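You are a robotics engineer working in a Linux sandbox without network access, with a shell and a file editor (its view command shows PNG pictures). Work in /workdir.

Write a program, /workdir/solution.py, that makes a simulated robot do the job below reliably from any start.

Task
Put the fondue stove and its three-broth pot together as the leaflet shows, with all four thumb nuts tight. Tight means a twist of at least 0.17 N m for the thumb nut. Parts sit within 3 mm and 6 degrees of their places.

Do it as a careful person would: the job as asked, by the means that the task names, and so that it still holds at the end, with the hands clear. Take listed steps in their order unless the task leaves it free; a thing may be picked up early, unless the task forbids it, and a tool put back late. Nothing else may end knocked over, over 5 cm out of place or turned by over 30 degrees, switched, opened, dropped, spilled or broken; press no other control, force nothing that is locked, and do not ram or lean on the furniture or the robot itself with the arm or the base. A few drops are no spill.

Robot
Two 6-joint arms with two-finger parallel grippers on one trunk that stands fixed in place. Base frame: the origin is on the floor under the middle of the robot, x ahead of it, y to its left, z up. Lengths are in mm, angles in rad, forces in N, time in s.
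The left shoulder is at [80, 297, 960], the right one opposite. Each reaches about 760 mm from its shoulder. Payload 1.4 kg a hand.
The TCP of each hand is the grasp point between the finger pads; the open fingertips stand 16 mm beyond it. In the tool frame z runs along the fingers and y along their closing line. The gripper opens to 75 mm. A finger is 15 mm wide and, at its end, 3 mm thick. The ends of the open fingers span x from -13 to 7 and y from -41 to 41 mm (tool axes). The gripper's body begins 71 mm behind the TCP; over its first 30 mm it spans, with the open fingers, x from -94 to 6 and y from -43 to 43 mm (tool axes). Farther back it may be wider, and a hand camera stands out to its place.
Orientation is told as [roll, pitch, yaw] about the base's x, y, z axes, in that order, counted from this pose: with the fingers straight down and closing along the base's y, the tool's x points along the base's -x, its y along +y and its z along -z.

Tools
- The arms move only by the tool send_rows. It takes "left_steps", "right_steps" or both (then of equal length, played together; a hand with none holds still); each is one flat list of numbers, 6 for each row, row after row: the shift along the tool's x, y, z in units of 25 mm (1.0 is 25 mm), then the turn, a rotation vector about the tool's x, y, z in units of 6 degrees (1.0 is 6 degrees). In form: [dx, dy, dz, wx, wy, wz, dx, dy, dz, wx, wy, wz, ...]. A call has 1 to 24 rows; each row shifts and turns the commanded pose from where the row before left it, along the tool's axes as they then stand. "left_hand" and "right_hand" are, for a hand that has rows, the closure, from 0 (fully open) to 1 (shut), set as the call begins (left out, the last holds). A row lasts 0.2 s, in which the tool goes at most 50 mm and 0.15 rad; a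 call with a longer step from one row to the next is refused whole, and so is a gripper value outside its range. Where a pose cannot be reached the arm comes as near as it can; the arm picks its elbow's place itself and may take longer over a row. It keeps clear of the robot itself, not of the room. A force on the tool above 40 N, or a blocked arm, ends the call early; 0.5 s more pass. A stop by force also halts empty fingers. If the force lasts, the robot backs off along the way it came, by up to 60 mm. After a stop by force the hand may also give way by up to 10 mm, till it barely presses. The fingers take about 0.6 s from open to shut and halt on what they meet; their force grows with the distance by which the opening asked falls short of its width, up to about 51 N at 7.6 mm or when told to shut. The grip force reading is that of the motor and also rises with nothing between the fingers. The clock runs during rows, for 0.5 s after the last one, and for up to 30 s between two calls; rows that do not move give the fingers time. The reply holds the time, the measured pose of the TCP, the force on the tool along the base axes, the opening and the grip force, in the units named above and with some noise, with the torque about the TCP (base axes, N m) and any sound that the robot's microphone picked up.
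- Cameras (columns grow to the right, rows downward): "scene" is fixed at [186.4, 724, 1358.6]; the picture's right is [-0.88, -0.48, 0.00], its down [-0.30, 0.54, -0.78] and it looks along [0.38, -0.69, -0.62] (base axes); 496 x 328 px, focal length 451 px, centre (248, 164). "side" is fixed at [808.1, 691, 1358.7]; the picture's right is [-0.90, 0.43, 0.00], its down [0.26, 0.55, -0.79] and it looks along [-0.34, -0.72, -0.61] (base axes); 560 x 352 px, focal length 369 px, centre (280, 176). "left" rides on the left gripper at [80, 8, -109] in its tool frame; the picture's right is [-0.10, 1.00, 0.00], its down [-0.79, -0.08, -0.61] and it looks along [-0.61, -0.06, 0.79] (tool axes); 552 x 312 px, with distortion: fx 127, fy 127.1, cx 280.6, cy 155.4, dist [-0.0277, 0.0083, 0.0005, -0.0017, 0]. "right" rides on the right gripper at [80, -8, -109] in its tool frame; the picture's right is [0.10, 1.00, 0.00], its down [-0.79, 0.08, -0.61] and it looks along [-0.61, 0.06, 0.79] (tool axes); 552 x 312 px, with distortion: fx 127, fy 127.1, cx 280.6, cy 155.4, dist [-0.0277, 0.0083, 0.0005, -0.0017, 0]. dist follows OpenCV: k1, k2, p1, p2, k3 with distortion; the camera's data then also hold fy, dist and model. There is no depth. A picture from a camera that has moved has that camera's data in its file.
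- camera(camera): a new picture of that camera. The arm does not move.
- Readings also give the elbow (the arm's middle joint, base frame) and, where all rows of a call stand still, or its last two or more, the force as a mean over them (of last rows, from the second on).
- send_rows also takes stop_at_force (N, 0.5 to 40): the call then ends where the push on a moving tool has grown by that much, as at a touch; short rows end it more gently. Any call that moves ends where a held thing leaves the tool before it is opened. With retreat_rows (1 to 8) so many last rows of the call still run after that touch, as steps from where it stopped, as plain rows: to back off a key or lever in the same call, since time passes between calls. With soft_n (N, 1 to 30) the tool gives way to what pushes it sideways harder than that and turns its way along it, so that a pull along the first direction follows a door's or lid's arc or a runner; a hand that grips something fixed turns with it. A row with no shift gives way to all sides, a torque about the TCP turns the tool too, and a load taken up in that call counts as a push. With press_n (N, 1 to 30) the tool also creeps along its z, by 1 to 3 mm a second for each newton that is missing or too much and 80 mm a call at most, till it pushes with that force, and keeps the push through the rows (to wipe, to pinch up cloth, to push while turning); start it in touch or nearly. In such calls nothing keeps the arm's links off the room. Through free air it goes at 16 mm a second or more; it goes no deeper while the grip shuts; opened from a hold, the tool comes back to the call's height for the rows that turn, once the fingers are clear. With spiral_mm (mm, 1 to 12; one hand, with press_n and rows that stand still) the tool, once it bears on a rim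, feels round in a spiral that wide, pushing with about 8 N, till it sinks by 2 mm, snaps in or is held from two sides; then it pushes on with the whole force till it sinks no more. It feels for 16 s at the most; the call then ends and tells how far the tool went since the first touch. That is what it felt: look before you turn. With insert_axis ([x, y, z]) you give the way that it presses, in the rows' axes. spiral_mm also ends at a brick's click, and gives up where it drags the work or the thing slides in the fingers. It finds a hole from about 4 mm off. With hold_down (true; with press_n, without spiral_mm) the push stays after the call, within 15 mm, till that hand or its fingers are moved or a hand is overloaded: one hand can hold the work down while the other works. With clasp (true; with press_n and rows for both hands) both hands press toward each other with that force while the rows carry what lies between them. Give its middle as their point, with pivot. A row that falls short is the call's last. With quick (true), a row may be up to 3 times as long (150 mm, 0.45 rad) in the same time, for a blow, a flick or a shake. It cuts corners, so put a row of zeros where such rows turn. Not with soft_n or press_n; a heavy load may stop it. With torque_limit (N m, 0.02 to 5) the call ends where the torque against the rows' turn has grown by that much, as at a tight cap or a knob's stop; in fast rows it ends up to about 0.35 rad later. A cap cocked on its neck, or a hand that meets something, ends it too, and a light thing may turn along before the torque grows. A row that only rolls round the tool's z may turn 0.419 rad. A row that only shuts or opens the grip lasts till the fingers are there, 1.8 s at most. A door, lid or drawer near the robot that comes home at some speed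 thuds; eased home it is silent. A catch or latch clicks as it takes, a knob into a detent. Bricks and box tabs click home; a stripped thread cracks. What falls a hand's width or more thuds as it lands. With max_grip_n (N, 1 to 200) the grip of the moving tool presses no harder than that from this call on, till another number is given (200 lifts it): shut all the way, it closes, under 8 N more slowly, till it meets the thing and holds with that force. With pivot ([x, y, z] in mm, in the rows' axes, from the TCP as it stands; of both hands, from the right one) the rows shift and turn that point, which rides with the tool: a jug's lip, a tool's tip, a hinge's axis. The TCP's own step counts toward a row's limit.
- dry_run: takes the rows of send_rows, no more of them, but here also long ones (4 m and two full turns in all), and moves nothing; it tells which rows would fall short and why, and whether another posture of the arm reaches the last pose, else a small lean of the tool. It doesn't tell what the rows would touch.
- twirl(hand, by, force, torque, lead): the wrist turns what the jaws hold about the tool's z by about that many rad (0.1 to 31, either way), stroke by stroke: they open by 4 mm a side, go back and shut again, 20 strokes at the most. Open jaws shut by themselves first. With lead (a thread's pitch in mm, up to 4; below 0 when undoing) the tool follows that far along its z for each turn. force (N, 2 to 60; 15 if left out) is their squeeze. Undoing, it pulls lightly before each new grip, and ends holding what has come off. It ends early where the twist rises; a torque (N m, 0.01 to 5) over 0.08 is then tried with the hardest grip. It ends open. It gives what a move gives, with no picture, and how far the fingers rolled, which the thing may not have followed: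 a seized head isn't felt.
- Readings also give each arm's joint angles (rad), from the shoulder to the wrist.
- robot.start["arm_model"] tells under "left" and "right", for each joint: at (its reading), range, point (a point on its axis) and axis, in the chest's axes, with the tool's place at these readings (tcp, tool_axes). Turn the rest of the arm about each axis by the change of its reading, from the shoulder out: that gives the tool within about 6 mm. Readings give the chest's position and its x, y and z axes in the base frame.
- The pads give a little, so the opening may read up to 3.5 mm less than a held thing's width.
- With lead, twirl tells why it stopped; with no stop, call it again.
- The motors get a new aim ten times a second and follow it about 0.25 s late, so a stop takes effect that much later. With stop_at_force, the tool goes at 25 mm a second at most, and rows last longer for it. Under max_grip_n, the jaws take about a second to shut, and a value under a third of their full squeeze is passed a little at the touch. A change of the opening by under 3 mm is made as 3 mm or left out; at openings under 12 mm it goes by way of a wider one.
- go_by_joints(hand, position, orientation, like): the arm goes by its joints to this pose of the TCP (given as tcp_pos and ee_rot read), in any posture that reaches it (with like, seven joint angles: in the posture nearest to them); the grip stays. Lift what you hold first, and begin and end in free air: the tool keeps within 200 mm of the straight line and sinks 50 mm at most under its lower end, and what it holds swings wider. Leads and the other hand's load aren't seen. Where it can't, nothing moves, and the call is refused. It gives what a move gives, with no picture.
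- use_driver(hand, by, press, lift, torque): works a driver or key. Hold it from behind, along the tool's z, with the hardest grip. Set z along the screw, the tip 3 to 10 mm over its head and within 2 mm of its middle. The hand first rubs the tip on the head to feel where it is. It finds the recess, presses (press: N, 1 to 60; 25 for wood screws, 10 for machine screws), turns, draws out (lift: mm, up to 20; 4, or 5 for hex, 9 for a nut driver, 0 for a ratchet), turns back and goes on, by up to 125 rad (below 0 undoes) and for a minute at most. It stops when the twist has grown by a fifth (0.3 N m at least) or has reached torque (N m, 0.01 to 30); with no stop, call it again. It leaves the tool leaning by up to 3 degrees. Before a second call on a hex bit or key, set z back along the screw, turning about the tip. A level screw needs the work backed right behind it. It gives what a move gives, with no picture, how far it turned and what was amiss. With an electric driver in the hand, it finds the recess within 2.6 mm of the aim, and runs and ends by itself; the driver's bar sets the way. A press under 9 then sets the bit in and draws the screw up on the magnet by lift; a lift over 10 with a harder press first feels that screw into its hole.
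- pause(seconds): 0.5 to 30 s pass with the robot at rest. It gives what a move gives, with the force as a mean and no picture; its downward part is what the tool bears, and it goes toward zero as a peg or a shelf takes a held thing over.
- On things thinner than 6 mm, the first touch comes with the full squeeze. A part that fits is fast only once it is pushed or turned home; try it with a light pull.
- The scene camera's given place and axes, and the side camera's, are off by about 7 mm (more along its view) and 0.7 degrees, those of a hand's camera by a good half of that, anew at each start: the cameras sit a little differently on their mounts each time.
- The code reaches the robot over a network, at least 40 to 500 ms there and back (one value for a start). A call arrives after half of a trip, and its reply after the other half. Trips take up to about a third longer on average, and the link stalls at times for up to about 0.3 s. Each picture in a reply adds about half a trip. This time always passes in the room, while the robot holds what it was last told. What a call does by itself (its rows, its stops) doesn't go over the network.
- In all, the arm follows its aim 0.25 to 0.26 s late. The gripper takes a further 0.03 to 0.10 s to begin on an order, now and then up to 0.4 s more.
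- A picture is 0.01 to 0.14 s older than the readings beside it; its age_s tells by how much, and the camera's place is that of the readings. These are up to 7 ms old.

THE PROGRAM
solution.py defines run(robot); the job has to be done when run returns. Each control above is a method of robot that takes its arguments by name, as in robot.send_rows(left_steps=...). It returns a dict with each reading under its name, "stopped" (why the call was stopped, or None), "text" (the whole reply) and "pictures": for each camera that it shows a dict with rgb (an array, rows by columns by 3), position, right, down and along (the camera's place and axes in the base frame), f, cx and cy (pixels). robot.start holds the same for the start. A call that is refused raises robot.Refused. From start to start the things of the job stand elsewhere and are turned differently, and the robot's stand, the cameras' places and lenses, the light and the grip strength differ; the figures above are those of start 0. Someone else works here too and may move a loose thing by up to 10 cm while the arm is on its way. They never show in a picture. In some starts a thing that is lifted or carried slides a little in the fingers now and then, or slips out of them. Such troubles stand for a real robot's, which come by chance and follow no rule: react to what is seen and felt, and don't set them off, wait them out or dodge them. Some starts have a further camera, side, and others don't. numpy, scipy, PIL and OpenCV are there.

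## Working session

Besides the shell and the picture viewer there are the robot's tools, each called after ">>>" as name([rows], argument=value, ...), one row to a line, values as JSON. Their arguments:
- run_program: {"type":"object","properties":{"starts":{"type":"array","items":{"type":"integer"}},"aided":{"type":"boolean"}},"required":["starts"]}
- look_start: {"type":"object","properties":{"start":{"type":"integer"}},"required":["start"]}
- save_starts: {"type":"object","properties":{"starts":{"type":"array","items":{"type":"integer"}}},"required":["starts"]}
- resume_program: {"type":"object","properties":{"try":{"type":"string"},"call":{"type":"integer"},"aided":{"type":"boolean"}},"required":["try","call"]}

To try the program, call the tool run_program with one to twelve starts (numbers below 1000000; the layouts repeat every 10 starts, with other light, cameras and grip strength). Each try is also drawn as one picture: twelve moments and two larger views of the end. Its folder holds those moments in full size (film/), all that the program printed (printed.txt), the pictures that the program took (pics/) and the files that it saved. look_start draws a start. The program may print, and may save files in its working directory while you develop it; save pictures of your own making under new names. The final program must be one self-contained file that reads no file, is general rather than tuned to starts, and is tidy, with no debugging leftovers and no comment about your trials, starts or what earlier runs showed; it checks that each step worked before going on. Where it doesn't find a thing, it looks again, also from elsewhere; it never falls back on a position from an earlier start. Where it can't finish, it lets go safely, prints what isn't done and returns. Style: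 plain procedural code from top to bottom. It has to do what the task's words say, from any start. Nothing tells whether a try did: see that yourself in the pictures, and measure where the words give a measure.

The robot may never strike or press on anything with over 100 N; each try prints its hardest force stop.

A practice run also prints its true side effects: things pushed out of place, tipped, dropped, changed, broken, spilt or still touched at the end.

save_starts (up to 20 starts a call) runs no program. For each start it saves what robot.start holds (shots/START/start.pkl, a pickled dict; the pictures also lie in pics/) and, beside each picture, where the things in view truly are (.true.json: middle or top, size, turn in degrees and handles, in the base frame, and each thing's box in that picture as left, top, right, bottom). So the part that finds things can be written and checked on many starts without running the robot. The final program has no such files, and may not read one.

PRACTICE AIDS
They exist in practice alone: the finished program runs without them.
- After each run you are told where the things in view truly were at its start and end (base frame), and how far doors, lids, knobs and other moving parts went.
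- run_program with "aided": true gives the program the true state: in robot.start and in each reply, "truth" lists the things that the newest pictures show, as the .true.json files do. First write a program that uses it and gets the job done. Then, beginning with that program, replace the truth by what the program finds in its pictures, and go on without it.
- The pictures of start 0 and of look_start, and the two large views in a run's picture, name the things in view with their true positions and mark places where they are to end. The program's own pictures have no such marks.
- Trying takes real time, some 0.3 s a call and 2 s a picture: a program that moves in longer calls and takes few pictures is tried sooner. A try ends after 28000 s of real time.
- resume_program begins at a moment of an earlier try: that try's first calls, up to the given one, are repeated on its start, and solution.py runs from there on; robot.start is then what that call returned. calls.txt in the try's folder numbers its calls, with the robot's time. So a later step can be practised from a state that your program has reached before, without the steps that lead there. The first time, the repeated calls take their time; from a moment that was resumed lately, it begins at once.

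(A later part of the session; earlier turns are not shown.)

```bash
cd /workdir; cat src/e_track.py src/f_find.py src/h_survey.py
```

```text
# ---------------------------------------------------------------- where things are
# One Kalman filter holds the arms' errors, the cameras' mounts and the parts. Each camera and part
# has an offset from its carrier: the room (None), an arm or the stove's base.

PLAY = np.array([1.5, 1.5, 1.5, 0.3 * DEG, 0.3 * DEG, 0.3 * DEG])
CAMERAS = {}
PARTS = []


def doubts(across, height, lean, yaw):
    return np.array([across, across, height, lean * DEG, lean * DEG, yaw * DEG])


def enlist(item, doubt):
    size = len(WORLD["cov"])
    item["slot"] = np.arange(size, size + len(doubt))
    WORLD["cov"] = np.pad(WORLD["cov"], (0, len(doubt)))
    WORLD["items"].append(item)
    loosen(item, doubt)
    return item


def loosen(item, doubt):
    WORLD["cov"][item["slot"], item["slot"]] += np.square(doubt)


def unsettle(part, doubt, about=None):
    """Adds to the doubt of a part's pose; it is told in the axes of about, or in upright ones at the part's middle."""
    about = frame(middle_of(part)) if about is None else about
    spread = inv(adjoint(pose_of(part))) @ adjoint(about) * doubt
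    WORLD["cov"][np.ix_(part["slot"], part["slot"])] += spread @ spread.T


def reset(part, pose, doubt):
    """Forgets what was known of a part; it now rests in the room at about this pose."""
    part.update(carrier=None, offset=pose, found=True)
    WORLD["cov"][part["slot"]] = WORLD["cov"][:, part["slot"]] = 0
    unsettle(part, doubt)


def pose_of(item):
    if item is None:
        return np.eye(4)
    return tool(item) if "joints" in item else pose_of(item["carrier"]) @ item["offset"]


def middle_of(part):
    return apply(pose_of(part), part["shape"][0]["middle"])


def motion_of(item):
    """How the item moves with each of the filter's unknowns."""
    if item is None:
        return np.zeros((6, len(WORLD["cov"])))
    motion = motion_of(item.get("carrier"))
    if "joints" in item:
        _, points, axes = forward(item, item["angles"] + item["errors"])
        motion[:, item["slot"][:6]] = np.hstack([np.cross(points, axes), axes]).T
    if "slot" in item:
        motion[:, item["slot"][-6:]] += adjoint(pose_of(item))
    return motion


def correct(step):
    for item in WORLD["items"]:
        own = step[item["slot"]]
        key = "play" if "joints" in item else "offset"
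        item[key] = item[key] @ frame(own[-6:-3], rot(own[-3:]))
        if "joints" in item:
            item["errors"] = item["errors"] + own[:6]


def age_play(arm, least=0.01):
    """What the pictures told of an arm's play holds only near where they were taken."""
    pose = forward(arm, arm["angles"])[0]
    kept = (1 - least) * np.exp(-(norm(gap(pose, arm["seen_at"]) * LEVER) / 300) ** 2)
    arm["seen_at"] = pose
    arm["play"] = frame(kept * arm["play"][:3, 3], rot(kept * rotvec(arm["play"])))
    WORLD["cov"][arm["slot"][6:]] *= kept
    WORLD["cov"][:, arm["slot"][6:]] *= kept
    loosen(arm, np.r_[np.zeros(6), PLAY * np.sqrt(1 - kept ** 2)])


def hand_over(item, carrier):
    """From now on the item moves with this carrier."""
    pose = pose_of(item)
    change = np.eye(len(WORLD["cov"]))
    change[item["slot"]] += inv(adjoint(pose)) @ (motion_of(item["carrier"]) - motion_of(carrier))
    WORLD["cov"] = change @ WORLD["cov"] @ change.T
    item.update(carrier=carrier, offset=inv(pose_of(carrier)) @ pose)


def believe(item, pose, doubt, seen_from=None):
    """Takes in that the item is at a pose, or appears there to a camera, within a doubt in its own axes."""
    now = pose_of(item)
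    step = inv(now) @ pose
    slopes = inv(adjoint(now)) @ (motion_of(item) - motion_of(seen_from))
    gain = WORLD["cov"] @ slopes.T @ inv(slopes @ WORLD["cov"] @ slopes.T + np.diag(np.square(doubt)))
    WORLD["cov"] -= gain @ slopes @ WORLD["cov"]
    correct(gain @ np.r_[step[:3, 3], rotvec(step)])


def start_tracking(start):
    WORLD.update(cov=np.zeros((0, 0)), items=[])
    CAMERAS.clear()
    PARTS.clear()
    for arm in ARMS.values():
        arm["seen_at"] = tool(arm)
        enlist(arm, np.r_[np.full(6, 1.6 * DEG), PLAY])
    for name, picture in start["pictures"].items():
        arm = ARMS.get(name)
        offset = inv(pose_of(arm)) @ make_view(picture)["pose"]
        CAMERAS[name] = enlist({"name": name, "carrier": arm, "offset": offset, "mount": offset},
                               doubts(2.7, 5.5, 0.25, 0.25) if arm else doubts(5, 10, 0.5, 0.5))


def fingers_of(arm):
    offsets = {side: frame((0, side * arm["width"] / 2, 0)) for side in (-1, 1)}
    return [{"kind": "finger", "carrier": arm, "shape": FINGERS[side], "offset": offset, "pose": tool(arm) @ offset}
            for side, offset in offsets.items()]


def blinds_of(arm, own):
    """Rough shapes of an arm that hide what lies behind them."""
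    blinds = [{"shape": HAND, "pose": tool(arm)}]
    if own:
        return blinds
    blinds += [{"shape": FINGER_BLINDS[side], "pose": finger["pose"]} for side, finger in zip((-1, 1), fingers_of(arm))]
    joints = forward(arm, arm["angles"] + arm["errors"])[1]
    for start, end in zip(joints[:-1], joints[1:]):
        axis = unit(end - start)
        side = unit(np.cross(axis, [0.3, 0.9, 0.1]))
        link = lathe([(0, -45), (52, -45), (52, norm(end - start) + 45), (0, norm(end - start) + 45)], ["blind"] * 3)
        blinds.append({"shape": [link], "pose": frame(start, np.column_stack([side, np.cross(axis, side), axis]))})
    return blinds


def take_view(name):
    camera = CAMERAS[name]
    view = make_view(WORLD["robot"].camera(camera=name)["pictures"][name])
    arm = camera["carrier"]
    if arm:
        view["angles"] = arm["angles"] = inverse(arm, view["pose"] @ inv(camera["mount"]), arm["angles"])[0]
        age_play(arm)
    view.update(camera=camera, pose=pose_of(camera), fingers=fingers_of(arm) if arm else [],
                blinds=[blind for other in ARMS.values() for blind in blinds_of(other, other is arm)])
    return view


def move_view(view, pose):
    """Gives a view a better camera pose; what hides things from it goes along."""
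    for blind in view["blinds"]:
        blind["pose"] = pose @ inv(view["pose"]) @ blind["pose"]
    for finger in view["fingers"]:
        finger["pose"] = pose @ inv(view["camera"]["offset"]) @ finger["offset"]
    view["pose"] = pose


def scene_for(view):
    """The parts whose places are known, with their poses brought up to date, and the camera's own fingers."""
    parts = [part for part in PARTS if part["found"]]
    for part in parts:
        part["pose"] = pose_of(part)
    return parts + view["fingers"]


def evidence(edges, misses, weights):
    """The normal equations that a thing's edges give for its motion; a common shift or swelling counts little."""
    slopes = np.column_stack([edges["slope"], np.cross(edges["world"], edges["slope"]),
                              edges["normal"], edges["outward"], misses])
    sums = slopes.T @ (slopes * weights[:, None])
    bias = np.diag([0.12, 0.12, 0.25]) ** 2
    sums -= sums[:, 6:9] @ inv(sums[6:9, 6:9] + inv(bias)) @ sums[6:9]
    return sums[:6, :6], sums[:6, 9]


def digest(view, reaches=(5, 4, 3, 2, 2)):
    """Fits all that is known to the edges in a picture. Notes for each part how much of it showed as expected."""
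    size = len(WORLD["cov"])
    total = np.zeros(size)
    for reach in reaches:
        things = scene_for(view)
        edges = expected_edges(view, things, range(len(things)))
        misses, weights = match_edges(view, edges, reach)
        robust = weights / (1 + (misses / (0.25 * reach)) ** 2) / 0.8 ** 2
        matrix, vector, camera = np.zeros((size, size)), np.zeros(size), motion_of(view["camera"])
        for k, thing in enumerate(things):
            own = edges["thing"] == k
            worth = edges["worth"][own]
            thing["shown"] = worth.sum()
            thing["support"] = (worth * (weights[own] > 0.3 * worth) * (abs(misses[own]) < 1)).sum() / max(worth.sum(), 1e-9)
            if own.sum() > 5 and (reach > 2 or thing["support"] > 0.35):
                square, line = evidence({key: value[own] for key, value in edges.items()}, misses[own], robust[own])
                motion = motion_of(thing) - camera
                matrix += motion.T @ square @ motion
                vector += motion.T @ line
        cov = np.linalg.solve(np.eye(size) + WORLD["cov"] @ matrix, WORLD["cov"])
        step = cov @ (vector + matrix @ total) - total
        correct(step)
        total += step
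        move_view(view, pose_of(view["camera"]))
    WORLD["cov"] = (cov + cov.T) / 2

# ---------------------------------------------------------------- finding parts

STANDING = upright(0, 0, TABLE)
LYING = frame((-40, 0, TABLE + 11), rot((0, 90 * DEG, 0)))


def shades(colours, table):
    """Log brightness against the table's, and two hues that do not depend on the light."""
    return np.concatenate([np.log((colours[..., :1] + 8) / (table + 8)), colours[..., 1:] / (colours[..., :1] + 12)], -1)


def prepare(view):
    """Works out how like each look each pixel is, and how far the view is free of the known things."""
    if "likeness" not in view:
        seen = shades(view["tones"], np.percentile(view["tones"][..., 0], 75))
        off = np.sum(((seen[:, :, None] - shades(TONES, 160)) / SPREADS) ** 2, -1)
        view["likeness"] = np.where(VAGUE, 0.8, 1 / (1 + off ** 2 / 4)).astype(np.float32)
    pixels = np.stack(np.meshgrid(*(np.arange(0, size + 3, 4) for size in view["size"])), -1)
    depth, _, owner = trace(scene_for(view) + view["blinds"], view["pose"][:3, 3], rays(view, pixels.reshape(-1, 2)))
    view["free"] = np.where(owner < 0, 1e4, depth).reshape(pixels.shape[:2])


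def rate(view, shape, pose, shifts):
    """How well a view shows the shape at the pose under each of the shifts, and how much the view counts there."""
    eye = view["pose"][:3, 3]
    scores, counts = np.zeros(len(shifts)), np.zeros(len(shifts))
    places = apply(pose, shape[0]["middle"]) + shifts
    tiles = np.where(within(view, project(view, places), 4), np.round(unit(places - eye) * 4) @ [1, 10, 100], np.nan)
    for tile in np.unique(tiles[np.isfinite(tiles)]):
        own = np.flatnonzero(tiles == tile)
        middle = shifts[own[np.argmin(norm(shifts[own] - shifts[own].mean(0)))]]
        edges = expected_edges({**view, "blinds": []}, [{"shape": shape, "pose": shifted(pose, middle)}], [0])
        total = edges["worth"].sum()
        if total < 2:
            continue
        picks = np.searchsorted(np.cumsum(edges["worth"]), (np.arange(28) + 0.5) / 28 * total)
        edges = {key: value[picks] for key, value in edges.items()}
        points = edges["world"] + (shifts[own] - middle)[:, None]
        pixels = project(view, points)
        sides = [np.clip(np.round(pixels + k * edges["normal"]).astype(int), 0, view["size"] - 1) for k in (-1.6, 1.6)]
        low, high = (view["tones"][side[..., 1], side[..., 0]] for side in sides)
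        change = (high - low) / (25 + (high[..., :1] + low[..., :1]) / 2)
        strength = np.where(edges["vague"], 0.7 * norm(change), np.sum(change * edges["change"], -1))
        like = [view["likeness"][side[..., 1], side[..., 0], look] for side, look in zip(sides, edges["looks"].T)]
        like = np.where(edges["outward"] > 0, like[0], np.where(edges["outward"] < 0, like[1], np.minimum(*like))) \
            * (0.5 + 0.5 * np.minimum(*like))
        cells = (sides[0] + 2) // 4
        open_ = within(view, pixels) & (view["free"][cells[..., 1], cells[..., 0]] > norm(points - eye) - 5)
        shown = np.clip((strength - 0.03) / 0.17, 0, 1) * (0.25 + 0.75 * like)
        scores[own] = (shown * open_).sum(1) / np.maximum(open_.sum(1), 1)
        counts[own] = open_.mean(1) ** 2 * min(1.0, total / 15) * (300 / max(norm(places[own[0]] - eye), 200))
    return scores, counts


def vote(views, shape, pose, shifts):
    scores, counts = np.array([rate(view, shape, pose, shifts) for view in views]).swapaxes(0, 1)
    return (scores * counts).sum(0) / (counts.sum(0) + 0.12 * len(views) ** 0.7)


def lattice(low, high, step):
    """Level shifts on a grid."""
    x, y = np.meshgrid(np.arange(low[0], high[0] + 0.01, step), np.arange(low[1], high[1] + 0.01, step))
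    return np.stack([x.ravel(), y.ravel(), np.zeros(x.size)], 1)


def yaws_of(period, step):
    return np.arange(-period / 2, period / 2, step) * DEG if period else [0]


def seek(part, views, low, high, rest, period):
    """Yields again and again the best score and pose that are left for a part in the attitude rest."""
    foot, body = KINDS[part["kind"]]["foot"], part["shape"][:1]
    plain = "profile" in body[0] and lean_of(rest) < 0.1
    shifts = lattice(low, high, 4)
    scores = np.max([vote(views, body, upright(0, 0, 0, yaw) @ rest, shifts) for yaw in yaws_of(0 if plain else period, 12)], 0)
    while True:
        for other in PARTS:
            if other["found"] and abs(pose_of(other)[2, 3] - rest[2, 3]) < 14:
                scores[norm(shifts[:, :2] - middle_of(other)[:2]) < foot + KINDS[other["kind"]]["foot"] - 6] = 0
        best, left = (0.0, rest), scores.copy()
        for _ in range(5):
            peak, rough = shifts[left.argmax()], left.max()
            if rough <= 0.7 * best[0]:
                break
            left[norm(shifts - peak) < 20] = 0
            near = peak + lattice((-4, -4), (4, 4), 4 / 3)
            rough = vote(views, body, rest, near).max() if plain else rough
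            for yaw in yaws_of(period, 5):
                pose = upright(0, 0, 0, yaw) @ rest
                fine = (vote(views, part["shape"], pose, near) + rough) / 2
                if fine.max() > best[0]:
                    best = fine.max(), shifted(pose, near[fine.argmax()])
        yield best


def named(*kinds):
    return [part for kind in kinds for part in PARTS if part["kind"] == kind]


def align(view):
    """Turns a camera's believed pose by some degrees, until the known parts fall on their images."""
    parts = [thing for thing in scene_for(view) if thing["kind"] != "finger"]
    edges = expected_edges(view, parts + view["fingers"], range(len(parts)), 5)
    edges = {key: value[edges["worth"] == 1] for key, value in edges.items()}
    steps = np.arange(-9, 10) * DEG
    turns = np.array([(0, 0, 0, x, y, z) for x in steps for y in steps for z in steps])
    poses = nudged(view["pose"], turns[norm(turns) < 9.5 * DEG])
    pixels = np.stack([project(view, edges["world"], pose) for pose in poses], 1)
    best = poses[np.clip(edge_strength(view, edges, pixels, 2.0), 0, 0.4).sum(0).argmax()]
    believe(view["camera"], best, doubts(8, 8, 1.5, 1.5), parts[0])
    move_view(view, pose_of(view["camera"]))


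def find(parts, views, least="likely", doubt=3, patch=ROOM, fallen=False):
    """Seeks parts on a patch of the table in all the views together; fallen lets a leg lie on its side."""
    for part in parts:
        part["found"] = False
    for view in views if parts else ():
        prepare(view)
    seekers = {part["kind"]: [seek(part, views, *patch, STANDING, KINDS[part["kind"]]["period"])]
               + [seek(part, views, *patch, LYING, 180)] * (fallen and part["kind"] == "leg") for part in parts}
    for part in parts:
        part["score"], pose = max((next(seeker) for seeker in seekers[part["kind"]]), key=lambda pair: pair[0])
        if part["score"] > KINDS[part["kind"]][least]:
            reset(part, pose, doubts(doubt, 0.02, 0.01, 4))


def recall(views):
    """Gives earlier views the camera poses that fit all that is known now."""
    for view in views:
        arm = view["camera"]["carrier"]
        move_view(view, forward(arm, view["angles"] + arm["errors"])[0] @ view["camera"]["offset"])
    return views

# ---------------------------------------------------------------- looking about

# Where the left and the right hand look from: x, y, z, course and tilt in degrees.
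STATIONS = [((390, 220, 1000, -15, 25), (390, -260, 1000, 15, 25)),
            ((430, 330, 930, 5, 22), (430, -100, 930, 10, 22)),
            ((560, 240, 930, -5, 32), (560, -290, 930, -10, 32)),
            ((430, 80, 930, -15, 22), (380, -320, 930, -20, 18)),
            ((290, 270, 940, 0, 5), (290, -130, 940, 10, 5))]
WIDE = (7, 6, 5, 4, 3, 2, 2)
HOMES = {"left": (320, 320, 1010, -15, 15), "right": (320, -300, 1010, 15, 15)}


def station(x, y, z, course, tilt):
    return frame((x, y, z), aimed(course * DEG, tilt * DEG))


def look(name, reaches=(5, 4, 3, 2, 2)):
    view = take_view(name)
    digest(view, reaches)
    return view


def missing(*kinds):
    return [part for part in named(*(kinds or KINDS)) if not part["found"]]


def survey():
    """Finds all the parts, and learns meanwhile how the arms' readings err."""
    for kind, facts in KINDS.items():
        for _ in range(facts["count"]):
            part = {"kind": kind, "shape": SHAPES[kind], "carrier": None, "offset": np.eye(4), "found": False, "seat": None}
            PARTS.append(enlist(part, np.zeros(6)))
    views = []
    for places in STATIONS:
        glide({name: [station(*place)] for name, place in zip(SIDES, places)})
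        for name in SIDES:
            view = take_view(name)
            if not views:
                find(named("ring", "tin", "cover", "leg", "base"), [view], "sure", 60)
            elif len(views) == 1:
                align(view)
            digest(view, WIDE)
            views.append(view)
        if len(views) == 2:
            find(missing("base", "pot", "cup", "guard"), recall(views), "sure", 8)
    find(named("base", "pot", "ring"), recall(views))
    find([part for part in PARTS if part["kind"] not in ("base", "pot", "ring")], views)
    points = np.concatenate([apply(pose_of(part), SKINS[part["kind"]]) for part in known_parts()])
    WORLD.update(patch=(points.min(0), points.max(0)), hull=ConvexHull(points[:, :2]).equations)
    note("survey", " ".join(f"{p['kind'][:3]}{p['score'] * 100:.0f}" for p in PARTS))


def shows(part):
    return part["shown"] > 4 and part["support"] > 0.3


def regain(part, view, doubt, pivot=None):
    """Where a part fits a view badly, tries whether it has shifted or turned by more than its edges can be followed."""
    if part["shown"] < 4 or part["support"] > 0.7:
        return
    support, cov, items = part["support"], WORLD["cov"].copy(), [dict(item) for item in WORLD["items"]]
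    pivot, dice = frame(middle_of(part) if pivot is None else pivot), np.random.default_rng(0)
    for scale in (1, 0.5, 0.25):
        things = scene_for(view)
        edges = expected_edges(view, things, [k for k, thing in enumerate(things) if thing is part], 4)
        moves = nudged(pivot, dice.normal(size=(1500, 6)) * doubt * scale) @ inv(pivot)
        points = edges["world"][:, None, None] @ np.swapaxes(moves[:, :3, :3], 1, 2)
        strength = edge_strength(view, edges, project(view, points[:, :, 0] + moves[:, :3, 3]), 1 + scale)
        best = moves[(edges["worth"] @ np.clip(strength, 0, 0.25)).argmax()]
        part["offset"] = inv(pose_of(part["carrier"])) @ best @ pose_of(part)
    unsettle(part, doubt / 2, pivot)
    digest(view, (3, 2, 2))
    note("  regain", part["kind"], f"{support:.2f} {part['support']:.2f}")
    if part["support"] < support + 0.12:
        WORLD["cov"] = cov
        for item, before in zip(WORLD["items"], items):
            item.update(before)
        move_view(view, pose_of(view["camera"]))


def find_near(part, views):
    place = middle_of(part)[:2]
    find([part], views, "sure", patch=(place - 130, place + 130), fallen=True)
    note("  find near", part["kind"], f"{part['score']:.2f}", middle_of(part)[:2] - place, f"lean {lean_of(pose_of(part)) / DEG:.0f}")


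def review(view):
    """Follows up the loose parts that should show plainly in a view and don't."""
    for part in known_parts():
        if not part["carrier"] and part["shown"] > 15 and part["support"] < 0.15:
            find_near(part, [view])
            part["found"] = True


def search():
    """Looks all over the table for the parts whose places aren't known."""
    views = []
    for places in STATIONS:
        for name, place in zip(SIDES, places):
            if missing():
                travel(ARMS[name], station(*place), 75)
                views.append(look(name, WIDE))
        if missing():
            parts = missing()
            find(parts, recall(views), "likely" if places is STATIONS[-1] else "sure", fallen=True)
            note("  search", [(part["kind"], round(part["score"], 2), middle_of(part).round().tolist()) for part in parts])
```

```bash
cd /workdir; cat src/g_plan.py
```

```text
# ---------------------------------------------------------------- planning

COURSES = np.arange(36) * 10 * DEG
TILTS = np.arange(0, 71, 5) * DEG


def skin(shape):
    """Points all over a shape."""
    points = []
    for solid in shape:
        points += [np.linspace(a, b, int(norm(b - a) / 5) + 2) for a, b in solid.get("edges", ())]
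        for a, b in zip(solid.get("profile", ())[:-1], solid.get("profile", ())[1:]):
            for radius, z in np.linspace(a, b, int(norm(b - a) / 10) + 2):
                angles = np.linspace(0, 2 * np.pi, int(1.2 * radius) + 5, endpoint=False)
                points.append(solid["at"] + UP * z + radius * heading(angles))
    return np.unique(np.concatenate(points).round(1), axis=0)


SKINS = {kind: skin(shape) for kind, shape in SHAPES.items()}


def hand_blocks(arm, opening, load=None):
    """The convex solids of a hand, and of the part that it holds, in the tool's frame."""
    blocks = [block(solid["corners"] + (0, side * opening / 2, 0), "blind") for side in (-1, 1) for solid in FINGERS[side]]
    blocks += HAND + HAND_CAMERA[SIDES[arm["name"]]]
    if load:
        points = apply(load["offset"], SKINS[load["kind"]])
        ways = np.array(np.meshgrid(*[(-1, 0, 1)] * 3)).reshape(3, -1).T @ load["offset"][:3, :3].T
        blocks.append(block(points[np.unique((points @ ways.T).argmax(0))], "blind"))
    return blocks


def clearances(poses, blocks, things):
    """How near the blocks come, at each of the poses, to each of the things."""
    result = np.full((len(poses), len(things)), 25.0)
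    corners = np.concatenate([solid["corners"] for solid in blocks])
    low, high = corners.min(0) - 25, corners.max(0) + 25
    floor = (poses[:, 2, :3] @ corners.T).min(1) + poses[:, 2, 3] - 25
    for k, thing in enumerate(things):
        points = apply(pose_of(thing), SKINS[thing["kind"]])
        near = np.flatnonzero((floor < points[:, 2].max()) & (norm(poses[:, :2, 3] - points[:, :2].mean(0)) < 330))
        local = ((points - poses[near, None, :3, 3]) @ poses[near, :3, :3]).astype(np.float32)
        rows, columns = np.nonzero(np.all((local > low) & (local < high), -1) & (points[:, 2] > floor[near, None]))
        local = local[rows, columns].T
        apart = np.min([(solid["planes"][:, :3] @ local + solid["planes"][:, 3:]).max(0) for solid in blocks], 0)
        np.minimum.at(result[:, k], near[rows], apart)
    return result


def strain(arm, poses):
    """The cost of the arm's posture for each of the poses: it grows near full stretch and near the joints' stops."""
    cost = np.full(poses.shape[:-2], np.inf)
    near = norm(poses[..., :3, 3] - 240 * poses[..., :3, 2] - arm["points"][1]) < 620
    if near.any():
        angles, miss = solve(arm, poses[near])
        _, points, axes = forward(arm, angles)
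        upper, lower = (np.cross(points[:, k + 1] - points[:, k], axes[:, 1]) for k in (1, 2))
        slack = norm(upper) + norm(lower) - norm(upper + lower)
        room = np.minimum(angles - arm["range"][0], arm["range"][1] - angles).min(1) / DEG
        cost[near] = np.where((miss < 0.3) & (slack > 3) & (room > 3), 2 * np.exp(-slack / 14) + 3 * np.exp(-room / 8), np.inf)
    return cost


def trespass(poses, blocks):
    """The cost of coming near the table or the robot's stand, or of reaching out beyond the patch where the parts lay."""
    corners = np.concatenate([solid["corners"] for solid in blocks[2:3] + blocks[5:6] + HAND + blocks[8:10]])
    world = poses[:, None, :3, 3] + corners @ np.swapaxes(poses[:, :3, :3], 1, 2)
    low, high = WORLD["patch"]
    beyond = np.maximum(np.maximum(low[1] - world[..., 1], world[..., 1] - high[1] - 40), world[..., 0] - high[0]).max(1)
    height = world[..., 2].min(1) - TABLE
    off_stand = np.maximum(world[..., 0] - 190, world[..., 2] - 970).min(1) > 0
    return np.where((height > 8) & off_stand, 0.03 * np.maximum(beyond, 0) + 3 * np.exp(-height / 8), np.inf)


def room_needed(thing, own):
    """Small parts that stand loose are given a wide berth; the part in question and the stove need less."""
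    return -1.0 if thing is own else 0.0 if on_stove(thing) else 7.0 if thing["kind"] == "leg" else 3.0


def on_stove(part):
    return part["kind"] == "base" or part["carrier"] is PARTS[0]


def pose_costs(arm, poses, opening, things, own, rise):
    """What it costs to come down by rise to each of the poses; infinite where the hand would touch something."""
    cost = np.maximum(strain(arm, poses), strain(arm, shifted(poses, UP * rise)))
    blocks, possible = hand_blocks(arm, opening), np.isfinite(cost)
    apart = np.min([clearances(shifted(poses[possible], UP * z), blocks, things) for z in (0, 18, 40)], 0)
    spare = apart - [room_needed(thing, own) for thing in things]
    cost[possible] += trespass(poses[possible], blocks) + np.where(spare > 0, 2 * np.exp(-np.abs(spare) / 5), np.inf).sum(1)
    return cost


def grips_of(grip, tilts=TILTS):
    """The ways to hold a part, as TCP poses in its frame: by course, tilt and side."""
    course, tilt, side = np.meshgrid(COURSES, tilts, [-1, 1] if "wall" in grip else [0], indexing="ij")
    bite = 16 - min((grip["top"] - grip["low"]) / 2, 14)
    place = np.stack([-bite * np.sin(tilt) - np.cos(tilt), side * grip.get("wall", 0),
                      grip["low"] + 16 * np.cos(tilt) + 7 * np.abs(np.sin(tilt))], -1)
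    return frame(axes=rot(np.multiply.outer(course, UP))) @ frame(place, aimed(0, tilt))


HOLDS = {kind: grips_of(grip) for kind, grip in GRIPS.items()}
LYING_HOLDS = grips_of(dict(low=52, top=63), np.radians([-80, -70, -60, -50, -40, -30, 30, 40, 50, 60, 65, 70]))


def lying(part):
    return part["kind"] == "leg" and abs(pose_of(part)[2, 2]) < 0.6


def known_parts(*but):
    return [part for part in PARTS if part["found"] and not any(part is other for other in but)]


def pick_costs(part, holds, opening=None, without=None):
    """By arm, the cost of each way to take hold of a part where it is. Ways that have failed there cost more."""
    poses = pose_of(part) @ holds
    extra = 0.6 * (np.arccos(-poses[..., 2, 2]) - 0.35) ** 2
    for failed in WORLD["failed"]:
        extra += 2 * np.exp(-(norm((poses - failed)[..., :3, 3]) / 25) ** 2 - (norm((poses - failed)[..., :3, 2]) / 0.25) ** 2)
    return {name: pose_costs(arm, poses, opening or GRIPS[part["kind"]]["opening"], known_parts(without), part, 45) + extra
            for name, arm in ARMS.items()}


def place_costs(part, holds, goal, rise):
    """By arm, the cost of each way to hold a part at a goal."""
    return {name: pose_costs(arm, goal @ holds, GRIPS[part["kind"]]["opening"], known_parts(part), part, rise)
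            for name, arm in ARMS.items()}


def least(costs):
    return min(cost.min() for cost in costs.values())


def cheapest(plans):
    return min(plans, key=lambda plan: plan["cost"], default={"cost": np.inf})


def best_transfer(part, holds, picks, places, goal, period):
    """The cheapest grip that serves at both ends; the goal may be turned by any multiple of the period."""
    plans = []
    for name, place in places.items():
        for turn in range(0, len(COURSES), max(period // 10, 1)):
            cost = picks[name] + np.roll(place, -turn, 0)
            plans.append({"cost": cost.min(), "part": part, "arm": ARMS[name], "goal": goal @ upright(0, 0, 0, COURSES[turn]),
                          "grip": holds[np.unravel_index(cost.argmin(), cost.shape)]})
    return cheapest(plans)


def route(arm, goal):
    """Poses on a way to the goal that is within reach and clear of the parts, or None."""
    start, load = tool(arm), arm.get("load")
    blocks, things = hand_blocks(arm, max(arm["width"], arm["opening"]), load), known_parts(load)
    best = np.inf, None
    for rise in (0, 30, 60, 100, 150, 200):
        for pull in (0, 50, 110):
            top = max(start[2, 3], goal[2, 3]) + rise
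            ends = [[shifted(pose, UP * min(top - pose[2, 3], 90 - pull / 2)),
                     shifted(pose, UP * (top - pose[2, 3]) + pull * heading(bearing(arm["points"][0] - pose[:3, 3])))]
                    for pose in (start, goal)]
            way = ends[0] + ends[1][::-1] + [goal]
            poses = between([start] + way, 15)
            cost = 0.004 * (rise + pull)
            if cost < best[0] and solve(arm, poses, arm["angles"])[1].max() < 1:
                spare = clearances(poses, blocks, things).min(1)
                cost += 5 * np.sum(np.exp(-spare / 4) - np.exp(-25 / 4)) + np.minimum(trespass(poses, blocks), 50).mean()
                cost += 0.1 * np.minimum(strain(arm, poses), 50).sum()
                best = min(best, (cost, way), key=lambda pair: pair[0])
    return best[1]


def room_round(places, *but):
    """How far places on the table are from the nearest part."""
    return cKDTree(np.concatenate([apply(pose_of(other), SKINS[other["kind"]])[:, :2]
                                   for other in known_parts(*but)])).query(places[:, :2])[0]


def free_spots(part, reach, cost_of):
    """A few places on the table with so much room round them, well apart and the cheapest first."""
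    spots = lattice(*WORLD["patch"], 10)[:, :2]
    spots = spots[(spots @ WORLD["hull"][:, :2].T + WORLD["hull"][:, 2]).max(1) < -0.7 * reach]
    room = room_round(spots, part) - reach
    costs = np.where(room > 8, cost_of(spots) + 3 * np.exp(-room / 30), np.inf)
    chosen = []
    while len(chosen) < 8 and np.isfinite(costs.min()):
        chosen.append(spots[costs.argmin()])
        costs[norm(spots - chosen[-1]) < 55] = np.inf
    return [np.r_[spot, 0] for spot in chosen]


def reach_of(part):
    return norm(SKINS[part["kind"]][:, :2]).max()


def stretch_cost(spots, costs):
    """A rough cost for getting at spots with the arm that has the best of the given costs."""
    arm = ARMS[min(costs, key=lambda name: costs[name].min())]
    return ((norm(spots - arm["points"][0, :2]) - 400) / 150) ** 2


def best_relay(part, picks, places, goal):
    """The cheapest way to set a part down at a spot from which another grip takes it on to its goal."""
    holds, period, plans = HOLDS[part["kind"]], KINDS[part["kind"]]["period"], []
    for spot in free_spots(part, reach_of(part), lambda spots: stretch_cost(spots, picks) + stretch_cost(spots, places)):
        there = place_costs(part, holds, shifted(STANDING, spot), 45)
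        for turn in range(period // 10 or 1):
            turned = {name: np.roll(cost, -turn, 0) for name, cost in there.items()}
            plans.append(best_transfer(part, holds, picks, turned, upright(*spot, COURSES[turn]) @ STANDING, period))
            plans[-1]["cost"] += best_transfer(part, holds, turned, places, goal, period)["cost"] + 1
    return cheapest(plans)


def best_clearing(part):
    """The cheapest way to take away a neighbour that keeps the hands from a part."""
    place, plans = middle_of(part)[:2], []
    for other in known_parts(part):
        if on_stove(other) or lying(other) or norm(middle_of(other)[:2] - place) > 170 + reach_of(other):
            continue
        freed, holds = least(pick_costs(part, HOLDS[part["kind"]], without=other)), HOLDS[other["kind"]]
        picks = pick_costs(other, holds) if np.isfinite(freed) else None
        for spot in free_spots(other, reach_of(other), lambda spots: stretch_cost(spots, picks)
                               + 20 * np.exp(-norm(spots - place) / 80))[:3] if picks else ():
            goal = shifted(STANDING, spot)
            plans.append(best_transfer(other, holds, picks, place_costs(other, holds, goal, 45), goal, 0))
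            plans[-1]["cost"] += freed
    return cheapest(plans)


def best_righting(leg):
    """The cheapest way to stand a fallen leg up; failing that, to lay it where and how that can be done."""
    ends = [leg["offset"], leg["offset"] @ frame((0, 0, 80), rot((np.pi, 0, 0)))]
    plans = []
    for end in ends:
        leg["offset"] = end
        picks = pick_costs(leg, LYING_HOLDS)
        for spot in free_spots(leg, 42, lambda spots: stretch_cost(spots, picks))[:5] if np.isfinite(least(picks)) else ():
            upright_costs = place_costs(leg, LYING_HOLDS, shifted(STANDING, spot), 45)
            plans.append({**best_transfer(leg, LYING_HOLDS, picks, upright_costs, shifted(STANDING, spot), 0), "end": end})
            for yaw in COURSES[::3] if not np.isfinite(plans[-1]["cost"]) else ():
                goal = upright(*spot, yaw) @ LYING
                there = place_costs(leg, LYING_HOLDS, goal, 45)
                plans.append({**best_transfer(leg, LYING_HOLDS, picks, there, goal, 0), "end": end})
                plans[-1]["cost"] += best_transfer(leg, LYING_HOLDS, there, upright_costs, goal, 0)["cost"] + 10
    plan = cheapest(plans)
    leg["offset"] = plan.get("end", ends[0])
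    WORLD["cov"][leg["slot"]] = WORLD["cov"][:, leg["slot"]] = 0
    unsettle(leg, doubts(4, 0.1, 0.1, 4))
    return plan


def best_strokes(nut):
    """The arm, the first grip and the angle of the strokes that turn a nut on its rod farthest for the least cost."""
    plans = []
    for name, cost in place_costs(nut, HOLDS["nut"], pose_of(nut), 30).items():
        for count in range(3, 14):
            mean = np.mean([np.roll(cost, k, 0) for k in range(count)], 0) + 25 / count + 2 * TILTS[:, None] ** 2
            plans.append({"cost": mean.min(), "arm": ARMS[name], "span": COURSES[count - 1],
                          "grip": HOLDS["nut"][np.unravel_index(mean.argmin(), mean.shape)]})
    return cheapest(plans)
```

```bash
cd /workdir; cat src/i_work.py
```

```text
# ---------------------------------------------------------------- handling parts


def lead(arm, goal, opening=None):
    """Takes a hand to a pose in free air."""
    for _ in range(3):
        way = route(arm, goal)
        check(way, f"there is no way for the {arm['name']} hand")
        glide({arm["name"]: way}, opening=opening)
        if norm(gap(goal, tool(arm)) * LEVER) < 40:
            return
    check(False, f"the {arm['name']} hand falls short")


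def send_home(arm):
    home = station(*HOMES[arm["name"]])
    if norm(gap(home, tool(arm)) * LEVER) > 40:
        lead(arm, home)


def travel(arm, goal, opening=None):
    """Takes a hand to a pose in free air; the other hand goes out of its way first, unless it grips something."""
    for other in ARMS.values():
        if other is not arm and other["opening"] > 0:
            send_home(other)
    lead(arm, goal, opening)


def rise(arm, height):
    """Lifts a hand straight up, as far as it can follow."""
    poses = shifted(tool(arm), np.outer(np.linspace(height, 0, 8), UP))
    glide({arm["name"]: [poses[np.argmax(solve(arm, poses, arm["angles"])[1] < 1)]]}, pace=12)


def state(part):
    return f"{part['kind']} {part['support']:.2f}/{part['shown']:.0f}"


def grasp(part, arm, grip, opening):
    """Brings the open fingers round a part, guided by the hand's camera, and shuts them on it."""
    facts, name = GRIPS[part["kind"]], arm["name"]
    travel(arm, shifted(pose_of(part) @ grip, UP * 45), opening)
    for height in (min(facts["top"] - facts["low"] + 4, 30), 0):
        before = pose_of(part)
        unsettle(part, doubts(4, 0, 0, 4) if height else doubts(1, 0, 0, 1))
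        view = look(name, WIDE)
        regain(part, view, doubts(5, 0, 0, 5))
        note(" hover", state(part), gap(pose_of(part), before)[[0, 1, 5]] * [1, 1, 1 / DEG])
        review(view)
        if not shows(part) and np.allclose(pose_of(part), before, atol=20):
            find_near(part, [view])
        check(shows(part) and part["found"] and norm(gap(pose_of(part), before) * LEVER) < 40, f"the {part['kind']} has moved")
        goal = shifted(pose_of(part) @ grip, UP * height)
        glide({name: [goal]}, pace=10)
        check(gap(tool(arm), goal)[2] < 5, f"the fingers don't get round the {part['kind']}")
        settle(arm, goal, 2 if height else 1.5, 2)
    note(" at", err(inv(grip) @ inv(pose_of(part)) @ tool(arm)))
    set_jaws(arm, 0)
    arm["held"] = arm["width"]
    note(" width", arm["width"], WORLD["reply"][name + "_grasp_force"])
    check(max(facts["width"] - 5, 0.4) < arm["width"] < facts["width"] + 4, f"the grip on the {part['kind']} is not right")


def look_at_load(arm, slide, droop=0.2):
    """Looks how the held part sits; it may have slid down between the pads, swung in them or drooped to one side."""
    part, pose = arm["load"], tool(arm)
    unsettle(part, slide * np.array([0.3, 0.1, 1, droop * DEG, 1.3 * DEG, 0.3 * DEG]), upright(*pose[:3, 3], bearing(pose[:3, 1]) - 90 * DEG))
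    view = look(arm["name"], WIDE if slide > 1 else (4, 3, 2, 2))
    regain(part, view, doubts(3, 4, 6, 4), pose[:3, 3])
    return view


def pick(part, arm, grip):
    WORLD["failed"].append(pose_of(part) @ grip)
    grasp(part, arm, grip, GRIPS[part["kind"]]["opening"])
    aside = (inv(tool(arm)) @ pose_of(part) @ grip)[1, 3]
    part["offset"] = inv(pose_of(part["carrier"])) @ shifted(pose_of(part), -aside * tool(arm)[:3, 1])
    unsettle(part, doubts(1, 0.2, 0.5, 1))
    view = look(arm["name"])
    regain(part, view, doubts(2, 1, 4, 6), tool(arm)[:3, 3])
    part["came_from"], part["seat"] = pose_of(part), None
    hand_over(part, arm)
    arm["load"] = part
    note(" shut", state(part), err(part["offset"] @ grip))
    arm["lag_cov"][:, 0, 0] += (0.3 * DEG) ** 2
    rise(arm, 35)
    look_at_load(arm, 1.5, 1.5 if "wall" in GRIPS[part["kind"]] else 0.3)
    note(" lifted", state(part), err(part["offset"] @ grip), arm["width"], WORLD["reply"][arm["name"] + "_ft_force"])


def held_at(part, pose, height=0.0):
    """The TCP's pose with the held part so far above a pose."""
    return shifted(pose, UP * height) @ inv(part["offset"])


def steer(arm, place):
    """Brings the foot of the held part very close to a place."""
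    for _ in range(6):
        foot = pose_of(arm["load"])[:3, 3]
        if norm((place - foot) * [1, 1, 0.4]) < 0.5:
            break
        creep(arm, foot, place - foot)


def sink(arm, place, depth, firmness=2.2):
    """Lowers the held part from a place in small steps, till it is stopped or has gone so deep. Gives where its foot is."""
    foot, owed = pose_of(arm["load"])[:3, 3], 0
    while owed < firmness and foot[2] > place[2] - depth:
        aside = (place - foot)[:2] * (foot[2] > place[2] - 2.5)
        creep(arm, foot, np.r_[aside, -1.8])
        above, foot = foot, pose_of(arm["load"])[:3, 3]
        owed = 0.75 * owed + 1.8 - (above - foot)[2]
    return foot


def let_go(arm, opening):
    """Takes the push off the fingers, opens them and lifts them away."""
    glide({arm["name"]: [shifted(tool(arm), UP * 0.3)]}, free=False)
    if arm["load"]:
        hand_over(arm["load"], None)
    arm["load"] = None
    set_jaws(arm, opening)
    arm["lag_cov"][:, 0, 0] += (0.3 * DEG) ** 2
    rise(arm, 42)


def set_down(arm, spot):
    """Stands or lays the held part at a spot."""
    part = arm["load"]
    travel(arm, held_at(part, spot, 30))
    look_at_load(arm, 1.5)
    glide({arm["name"]: [held_at(part, spot, 5)]}, pace=10)
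    sink(arm, spot[:3, 3] + 5 * UP, 14)
    let_go(arm, GRIPS[part["kind"]]["opening"])
    reset(part, shifted(spot, (pose_of(part) - spot)[:3, 3] * [1, 1, 0]), doubts(3, 0.1, 0.1, 3))
    view = look(arm["name"], WIDE)
    regain(part, view, doubts(5, 0, 0, 5))
    note(" parked", state(part), err(inv(spot) @ pose_of(part)))
    if not shows(part):
        find_near(part, [view])


def tow(part):
    """Drags a part that lies just out of reach nearer. The fingers pinch its wall aslant, which swings it in."""
    facts, plans = GRIPS[part["kind"]], []
    holds = grips_of({**facts, "low": facts["top"] - 8})
    sides = np.array([-1, 1])
    for slant in np.radians([15, 25, 35, 45]):
        pinches = frame(heading(COURSES[:, None, None] + sides * 90 * DEG) * facts["wall"])
        slanted = pinches @ frame(axes=rot(np.outer(-slant * sides, UP))) @ inv(pinches) @ holds
        opening = facts["opening"] + 14 * np.tan(slant)
        for name, cost in pick_costs(part, slanted, opening).items():
            plans.append({"cost": cost.min() + 3 * slant, "arm": ARMS[name], "opening": opening,
                          "grip": slanted[np.unravel_index(cost.argmin(), cost.shape)]})
    plan = cheapest(plans)
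    check(np.isfinite(plan["cost"]), f"the {part['kind']} is out of reach")
    arm = plan["arm"]
    note("tow", part["kind"], arm["name"], f"cost {plan['cost']:.1f} opening {plan['opening']:.0f}")
    WORLD["failed"].append(pose_of(part) @ plan["grip"])
    grasp(part, arm, plan["grip"], plan["opening"])
    pull = 15 * heading(bearing(arm["points"][0] - tool(arm)[:3, 3]))
    glide({arm["name"]: [shifted(tool(arm), pull)]}, pace=5, free=False)
    let_go(arm, facts["opening"])
    part["found"] = False
    find_near(part, [look(arm["name"], WIDE)])


def draw_base():
    """Pulls the base a little nearer by its front rods, if its back rods are hard to reach and the way is free."""
    base = PARTS[0]
    goal = upright(*WORLD["first_place"] - (45, 0, 0))
    rods = apply(pose_of(base), np.c_[CORNERS, np.zeros(4)])[:, :2]
    stretch = np.min([norm(rods - arm["points"][0, :2]) for arm in ARMS.values()], 0).max()
    swept = np.concatenate([apply(pose, SKINS["base"]) for pose in between([pose_of(base), goal], 10)])
    if stretch < 640 or norm(gap(goal, pose_of(base))[:2]) < 20 or room_round(swept, *filter(on_stove, PARTS)).min() < 6:
        return
    grips = {}
    for name, side in SIDES.items():
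        holds = shifted(HOLDS["base"], (-67, 67 * side, 0))
        cost = pick_costs(base, holds)[name] + pose_costs(ARMS[name], goal @ holds, 30, known_parts(*filter(on_stove, PARTS)), base, 45)
        cost[side * np.sin(COURSES) > -0.3] = np.inf
        if not np.isfinite(cost.min()):
            return
        grips[name] = holds[np.unravel_index(cost.argmin(), cost.shape)]
    note("draw base", f"{stretch:.0f}", err(pose_of(base)))
    for name, grip in grips.items():
        grasp(base, ARMS[name], grip, GRIPS["base"]["opening"])
    start = pose_of(base)
    before = {name: tool(arm) for name, arm in ARMS.items()}
    glide({name: [goal @ inv(start) @ pose] for name, pose in before.items()}, pace=4, free=False)
    moved = np.mean([gap(tool(arm), before[name])[:3] for name, arm in ARMS.items()], 0)
    base["offset"] = shifted(start, moved * [1, 1, 0])
    unsettle(base, doubts(4, 0, 0, 2))
    for arm in ARMS.values():
        let_go(arm, GRIPS["base"]["opening"])
        regain(base, look(arm["name"], WIDE), doubts(5, 0, 0, 3))
    note(" drawn", state(base), moved, err(pose_of(base)))


# ---------------------------------------------------------------- putting the stove together


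def place_of(seat):
    """The pose that a seat asks of its part; in a stack, as near to the stove's axis as the part below allows."""
    pose = pose_of(PARTS[0]) @ seat["offset"]
    if seat["on"] != "base":
        pose[:2, 3] += 0.7 * (pose_of(named(seat["on"])[0]) - pose)[:2, 3]
    return pose


def look_at_stove(arm, doubt):
    """Looks where the base has slid to, and how the held part sits."""
    unsettle(PARTS[0], doubts(doubt, 0, 0, doubt / 2.5))
    view = look_at_load(arm, doubt / 2) if arm["load"] else look(arm["name"], WIDE)
    regain(PARTS[0], view, doubts(5, 0, 0, 3))
    return view


def feed_in(arm, seat):
    """Lowers the held part into the mouth of its seat; where it only meets the rim, lifts it and tries close by."""
    part, entry = arm["load"], seat["entry"]
    offsets = lattice((-5, -5), (5, 5), 0.25)
    sight = heading(bearing(pose_of(part)[:3, 3] - pose_of(CAMERAS[arm["name"]])[:3, 3]))
    chances = (1 + norm(offsets - 0.35 * np.outer(offsets @ sight, sight)) ** 2 / 2.5) ** -3
    for attempt in range(18):
        if attempt % 3 == 0:
            settle(arm, held_at(part, place_of(seat), entry + 6), 1.3, 3)
            look_at_stove(arm, 1)
            settle(arm, held_at(part, place_of(seat), entry + 5), 1.6, 2)
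        mouth = place_of(seat)[:3, 3] + UP * entry
        aim = offsets[ndimage.gaussian_filter(chances.reshape(41, 41), 3).argmax()]
        steer(arm, mouth + aim + 3 * UP)
        above = pose_of(part)[:3, 3] - mouth
        reached = sink(arm, mouth + aim + 3 * UP, 8.5, 2.2 + 0.08 * attempt) - mouth
        note(" peck", state(part), aim[:2], above, reached, gap(pose_of(part), place_of(seat))[3:] / DEG)
        if reached[2] < -min(3.5, 0.5 * entry):
            return
        chances *= 1 - 0.8 * np.exp(-0.5 * (norm(offsets[:, :2] - reached[:2]) / 1.0) ** 4)
        creep(arm, mouth + reached, 3.5 * UP)
    check(False, f"the {part['kind']} doesn't go into its seat")


def sits(part, seat):
    """Whether a part showed in its seat in the last picture."""
    off = gap(pose_of(part), place_of(seat))
    turn = abs(off[5]) if KINDS[part["kind"]]["period"] else 0
    return shows(part) and norm(off[:2]) < 3 and abs(off[2]) < 3 and norm(off[3:5]) < 4.5 * DEG and turn < 4 * DEG


def put(arm, seat):
    """Carries the held part to its seat, lets it down and makes sure that it sits there."""
    part, base = arm["load"], PARTS[0]
    travel(arm, held_at(part, place_of(seat), seat["entry"] + 18))
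    view = look_at_stove(arm, 3)
    note(" over", state(part), state(base), err(inv(place_of(seat)) @ pose_of(part)))
    if base["shown"] > 30 and not shows(base):
        find_near(base, [view])
        check(False, "the base has moved")
    feed_in(arm, seat)
    if seat["entry"] > 12:
        glide({arm["name"]: [held_at(part, place_of(seat), 4)]}, pace=7, free=False)
    sink(arm, place_of(seat)[:3, 3] + 20 * UP, 28)
    note(" down", gap(pose_of(part), place_of(seat)) / [1, 1, 1, DEG, DEG, DEG], WORLD["reply"][arm["name"] + "_ft_force"])
    let_go(arm, GRIPS[part["kind"]]["opening"])
    hand_over(part, base)
    believe(part, place_of(seat), doubts(3, 2, 2, 20))
    unsettle(part, doubts(1.5, 1.5, 2, 2))
    regain(part, look_at_stove(arm, 1.5), doubts(4, 4, 4, 4))
    note(" left", state(part), gap(pose_of(part), place_of(seat)) / [1, 1, 1, DEG, DEG, DEG], state(base), err(pose_of(base))[[0, 1, 5]])
    part["found"] = shows(part)
    check(sits(part, seat), f"the {part['kind']} doesn't sit in its place")
    part["seat"] = seat


def arc(nut, grip, start, end, step):
    """The TCP's poses as it goes clockwise round a nut, from the angle start to end."""
    count = int(abs(end - start) / step) + 1
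    return [pose_of(nut) @ upright(0, 0, 1.5, -angle) @ grip for angle in np.linspace(start, end, count + 1)[1:]]


def tighten(nut):
    """Runs a nut down its thread, stroke by stroke, till two strokes in a row are stopped by its twist."""
    plan = best_strokes(nut)
    check(np.isfinite(plan["cost"]), "no hand can turn a nut")
    arm, grip, name = plan["arm"], plan["grip"], plan["arm"]["name"]
    note("tighten", name, f"span {plan['span'] / DEG:.0f} tilt {np.arccos(-grip[2, 2]) / DEG:.0f} cost {plan['cost']:.1f}")
    travel(arm, shifted(pose_of(nut) @ grip, UP * 30), 38)
    turned, unseen, angle, stops = 0, np.inf, 0, 0
    while stops < 2:
        check(turned < 10 * 2 * np.pi, "a nut doesn't get tight")
        if unseen > 100 * DEG:
            unsettle(nut, doubts(0.1, 0.5, 0.1, 0))
            regain(nut, look_at_stove(arm, 2), doubts(2, 3, 2, 0))
            note("  seen", f"{turned / 2 / np.pi:.1f}", state(nut), err(nut["offset"])[:3], state(PARTS[0]), err(pose_of(PARTS[0]))[[0, 1, 5]])
            unseen = 0
        way_back = arc(nut, grip, angle, 0, 7.5 * DEG)
        glide({name: way_back}, pace=40 if angle else 10)
        settle(arm, way_back[-1], 2, 2)
        set_jaws(arm, 20)
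        nut["found"] = 21 < arm["width"] < 29
        check(nut["found"], "a nut has left its rod")
        before = tool(arm)
        stopped = glide({name: arc(nut, grip, 0, plan["span"], (1.5 if stops else 5) * DEG)}, free=False, torque_limit=0.25)
        angle = -gap(tool(arm), before)[5]
        note("  stroke", f"{angle / DEG:.0f}", arm["width"], WORLD["reply"][name + "_grasp_force"], WORLD["reply"][name + "_moment"][2], WORLD["reply"][name + "_ft_force"])
        stops = (stops + 1 if angle < 20 * DEG else 1) if stopped else 0
        turned, unseen = turned + angle, unseen + angle
        nut["offset"] = shifted(nut["offset"], -UP * angle / (2 * np.pi))
        set_jaws(arm, 38)
    rise(arm, 40)
    unsettle(nut, doubts(0.1, 1, 0.1, 0))
    look_at_stove(arm, 2)
    note(" tight", f"{turned / 2 / np.pi:.2f}", state(nut), err(nut["offset"])[:3])
    check(nut["offset"][2, 3] < SEATS["nut"]["height"] - 3.5, "a nut is stuck on its thread")


def advance(seat):
    """Does the next thing toward filling a seat: fits a part, or first makes that possible."""
    kind, goal = seat["kind"], place_of(seat)
    parts = [part for part in named(kind) if part["found"] and not part["seat"]]
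    parts = [part for part in parts if on_stove(part)] or [part for part in parts if not lying(part)] or parts
    check(parts, f"no {kind} is to be seen")
    if lying(parts[0]):
        plan = best_righting(parts[0])
    else:
        holds = HOLDS[kind]
        places = place_costs(parts[0], holds, goal, seat["entry"] + 18)
        picks = [pick_costs(part, holds) for part in parts]
        plan = cheapest({**best_transfer(part, holds, costs, places, goal, KINDS[kind]["period"]), "last": True}
                        for part, costs in zip(parts, picks))
        costs, part = min(zip(picks, parts), key=lambda pair: least(pair[0]))
        if plan["cost"] > 7 and np.isfinite(least(costs)):
            plan = cheapest([plan, best_relay(part, costs, places, goal)])
        if not np.isfinite(least(costs)):
            plan = cheapest(best_clearing(part) for part in parts)
            if not np.isfinite(plan["cost"]) and "wall" in GRIPS[kind]:
                return tow(part)
    check(np.isfinite(plan["cost"]), f"no grip takes the {kind} to its place")
    note("fit" if "last" in plan else "relay", plan["part"]["kind"], plan["goal"][:2, 3], plan["arm"]["name"], f"cost {plan['cost']:.1f} tilt {np.arccos(-plan['grip'][2, 2]) / DEG:.0f}")
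    pick(plan["part"], plan["arm"], plan["grip"])
    if "last" in plan:
        seat["offset"] = seat["offset"] @ inv(goal) @ plan["goal"]
        put(plan["arm"], seat)
    else:
        set_down(plan["arm"], plan["goal"])


def recover():
    """After a mishap: puts back what is still held, frees the hands and looks for what is lost."""
    for arm in ARMS.values():
        part = arm["load"]
        if holding(arm):
            rise(arm, 20 + max(0, TABLE + 125 - pose_of(part)[2, 3]) * (norm(middle_of(part)[:2] - middle_of(PARTS[0])[:2]) < 120))
            set_down(arm, part["came_from"])
        elif part:
            hand_over(part, None)
            arm["load"], part["found"] = None, False
            rise(arm, 40)
            views = [look(arm["name"], WIDE)]
            travel(arm, (station(*HOMES[arm["name"]]) + 0)[:], 75)
            views.append(look(arm["name"], WIDE))
            find_near(part, views)
        elif arm["opening"] < 75 and tool(arm)[2, 3] < TABLE + 240:
            let_go(arm, max(arm["opening"], min(arm["width"] + 16, 75)))
    search()


def filled_by(seat):
    return next((part for part in PARTS if part["seat"] is seat and part["found"]), None)


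def fill(seat):
    """Gets a seat filled, and a nut tight, in spite of mishaps. Tells whether that worked."""
    calm = not missing()
    for _ in range(10):
        try:
            if not calm:
                recover()
            if seat["kind"] != "nut" and not any(leg["seat"] for leg in named("leg")):
                draw_base()
            if not filled_by(seat):
                advance(seat)
            if filled_by(seat):
                if seat["kind"] == "nut":
                    tighten(filled_by(seat))
                WORLD["failed"].clear()
                return True
            calm = not missing()
        except (RuntimeError, WORLD["robot"].Refused) as trouble:
            note("TROUBLE", trouble)
            calm = False
    return False


def list_seats():
    return [{**facts, "kind": kind, "done": False, "offset": upright(*spot, facts["height"], facts.get("yaw", 0))}
            for kind, facts in SEATS.items() for spot in (CORNERS if KINDS[kind]["count"] > 1 else [(0, 0)])]


def assemble():
    for seat in WORLD["seats"]:
        seat["done"] = seat["done"] or fill(seat)
        if not seat["done"]:
            break
```

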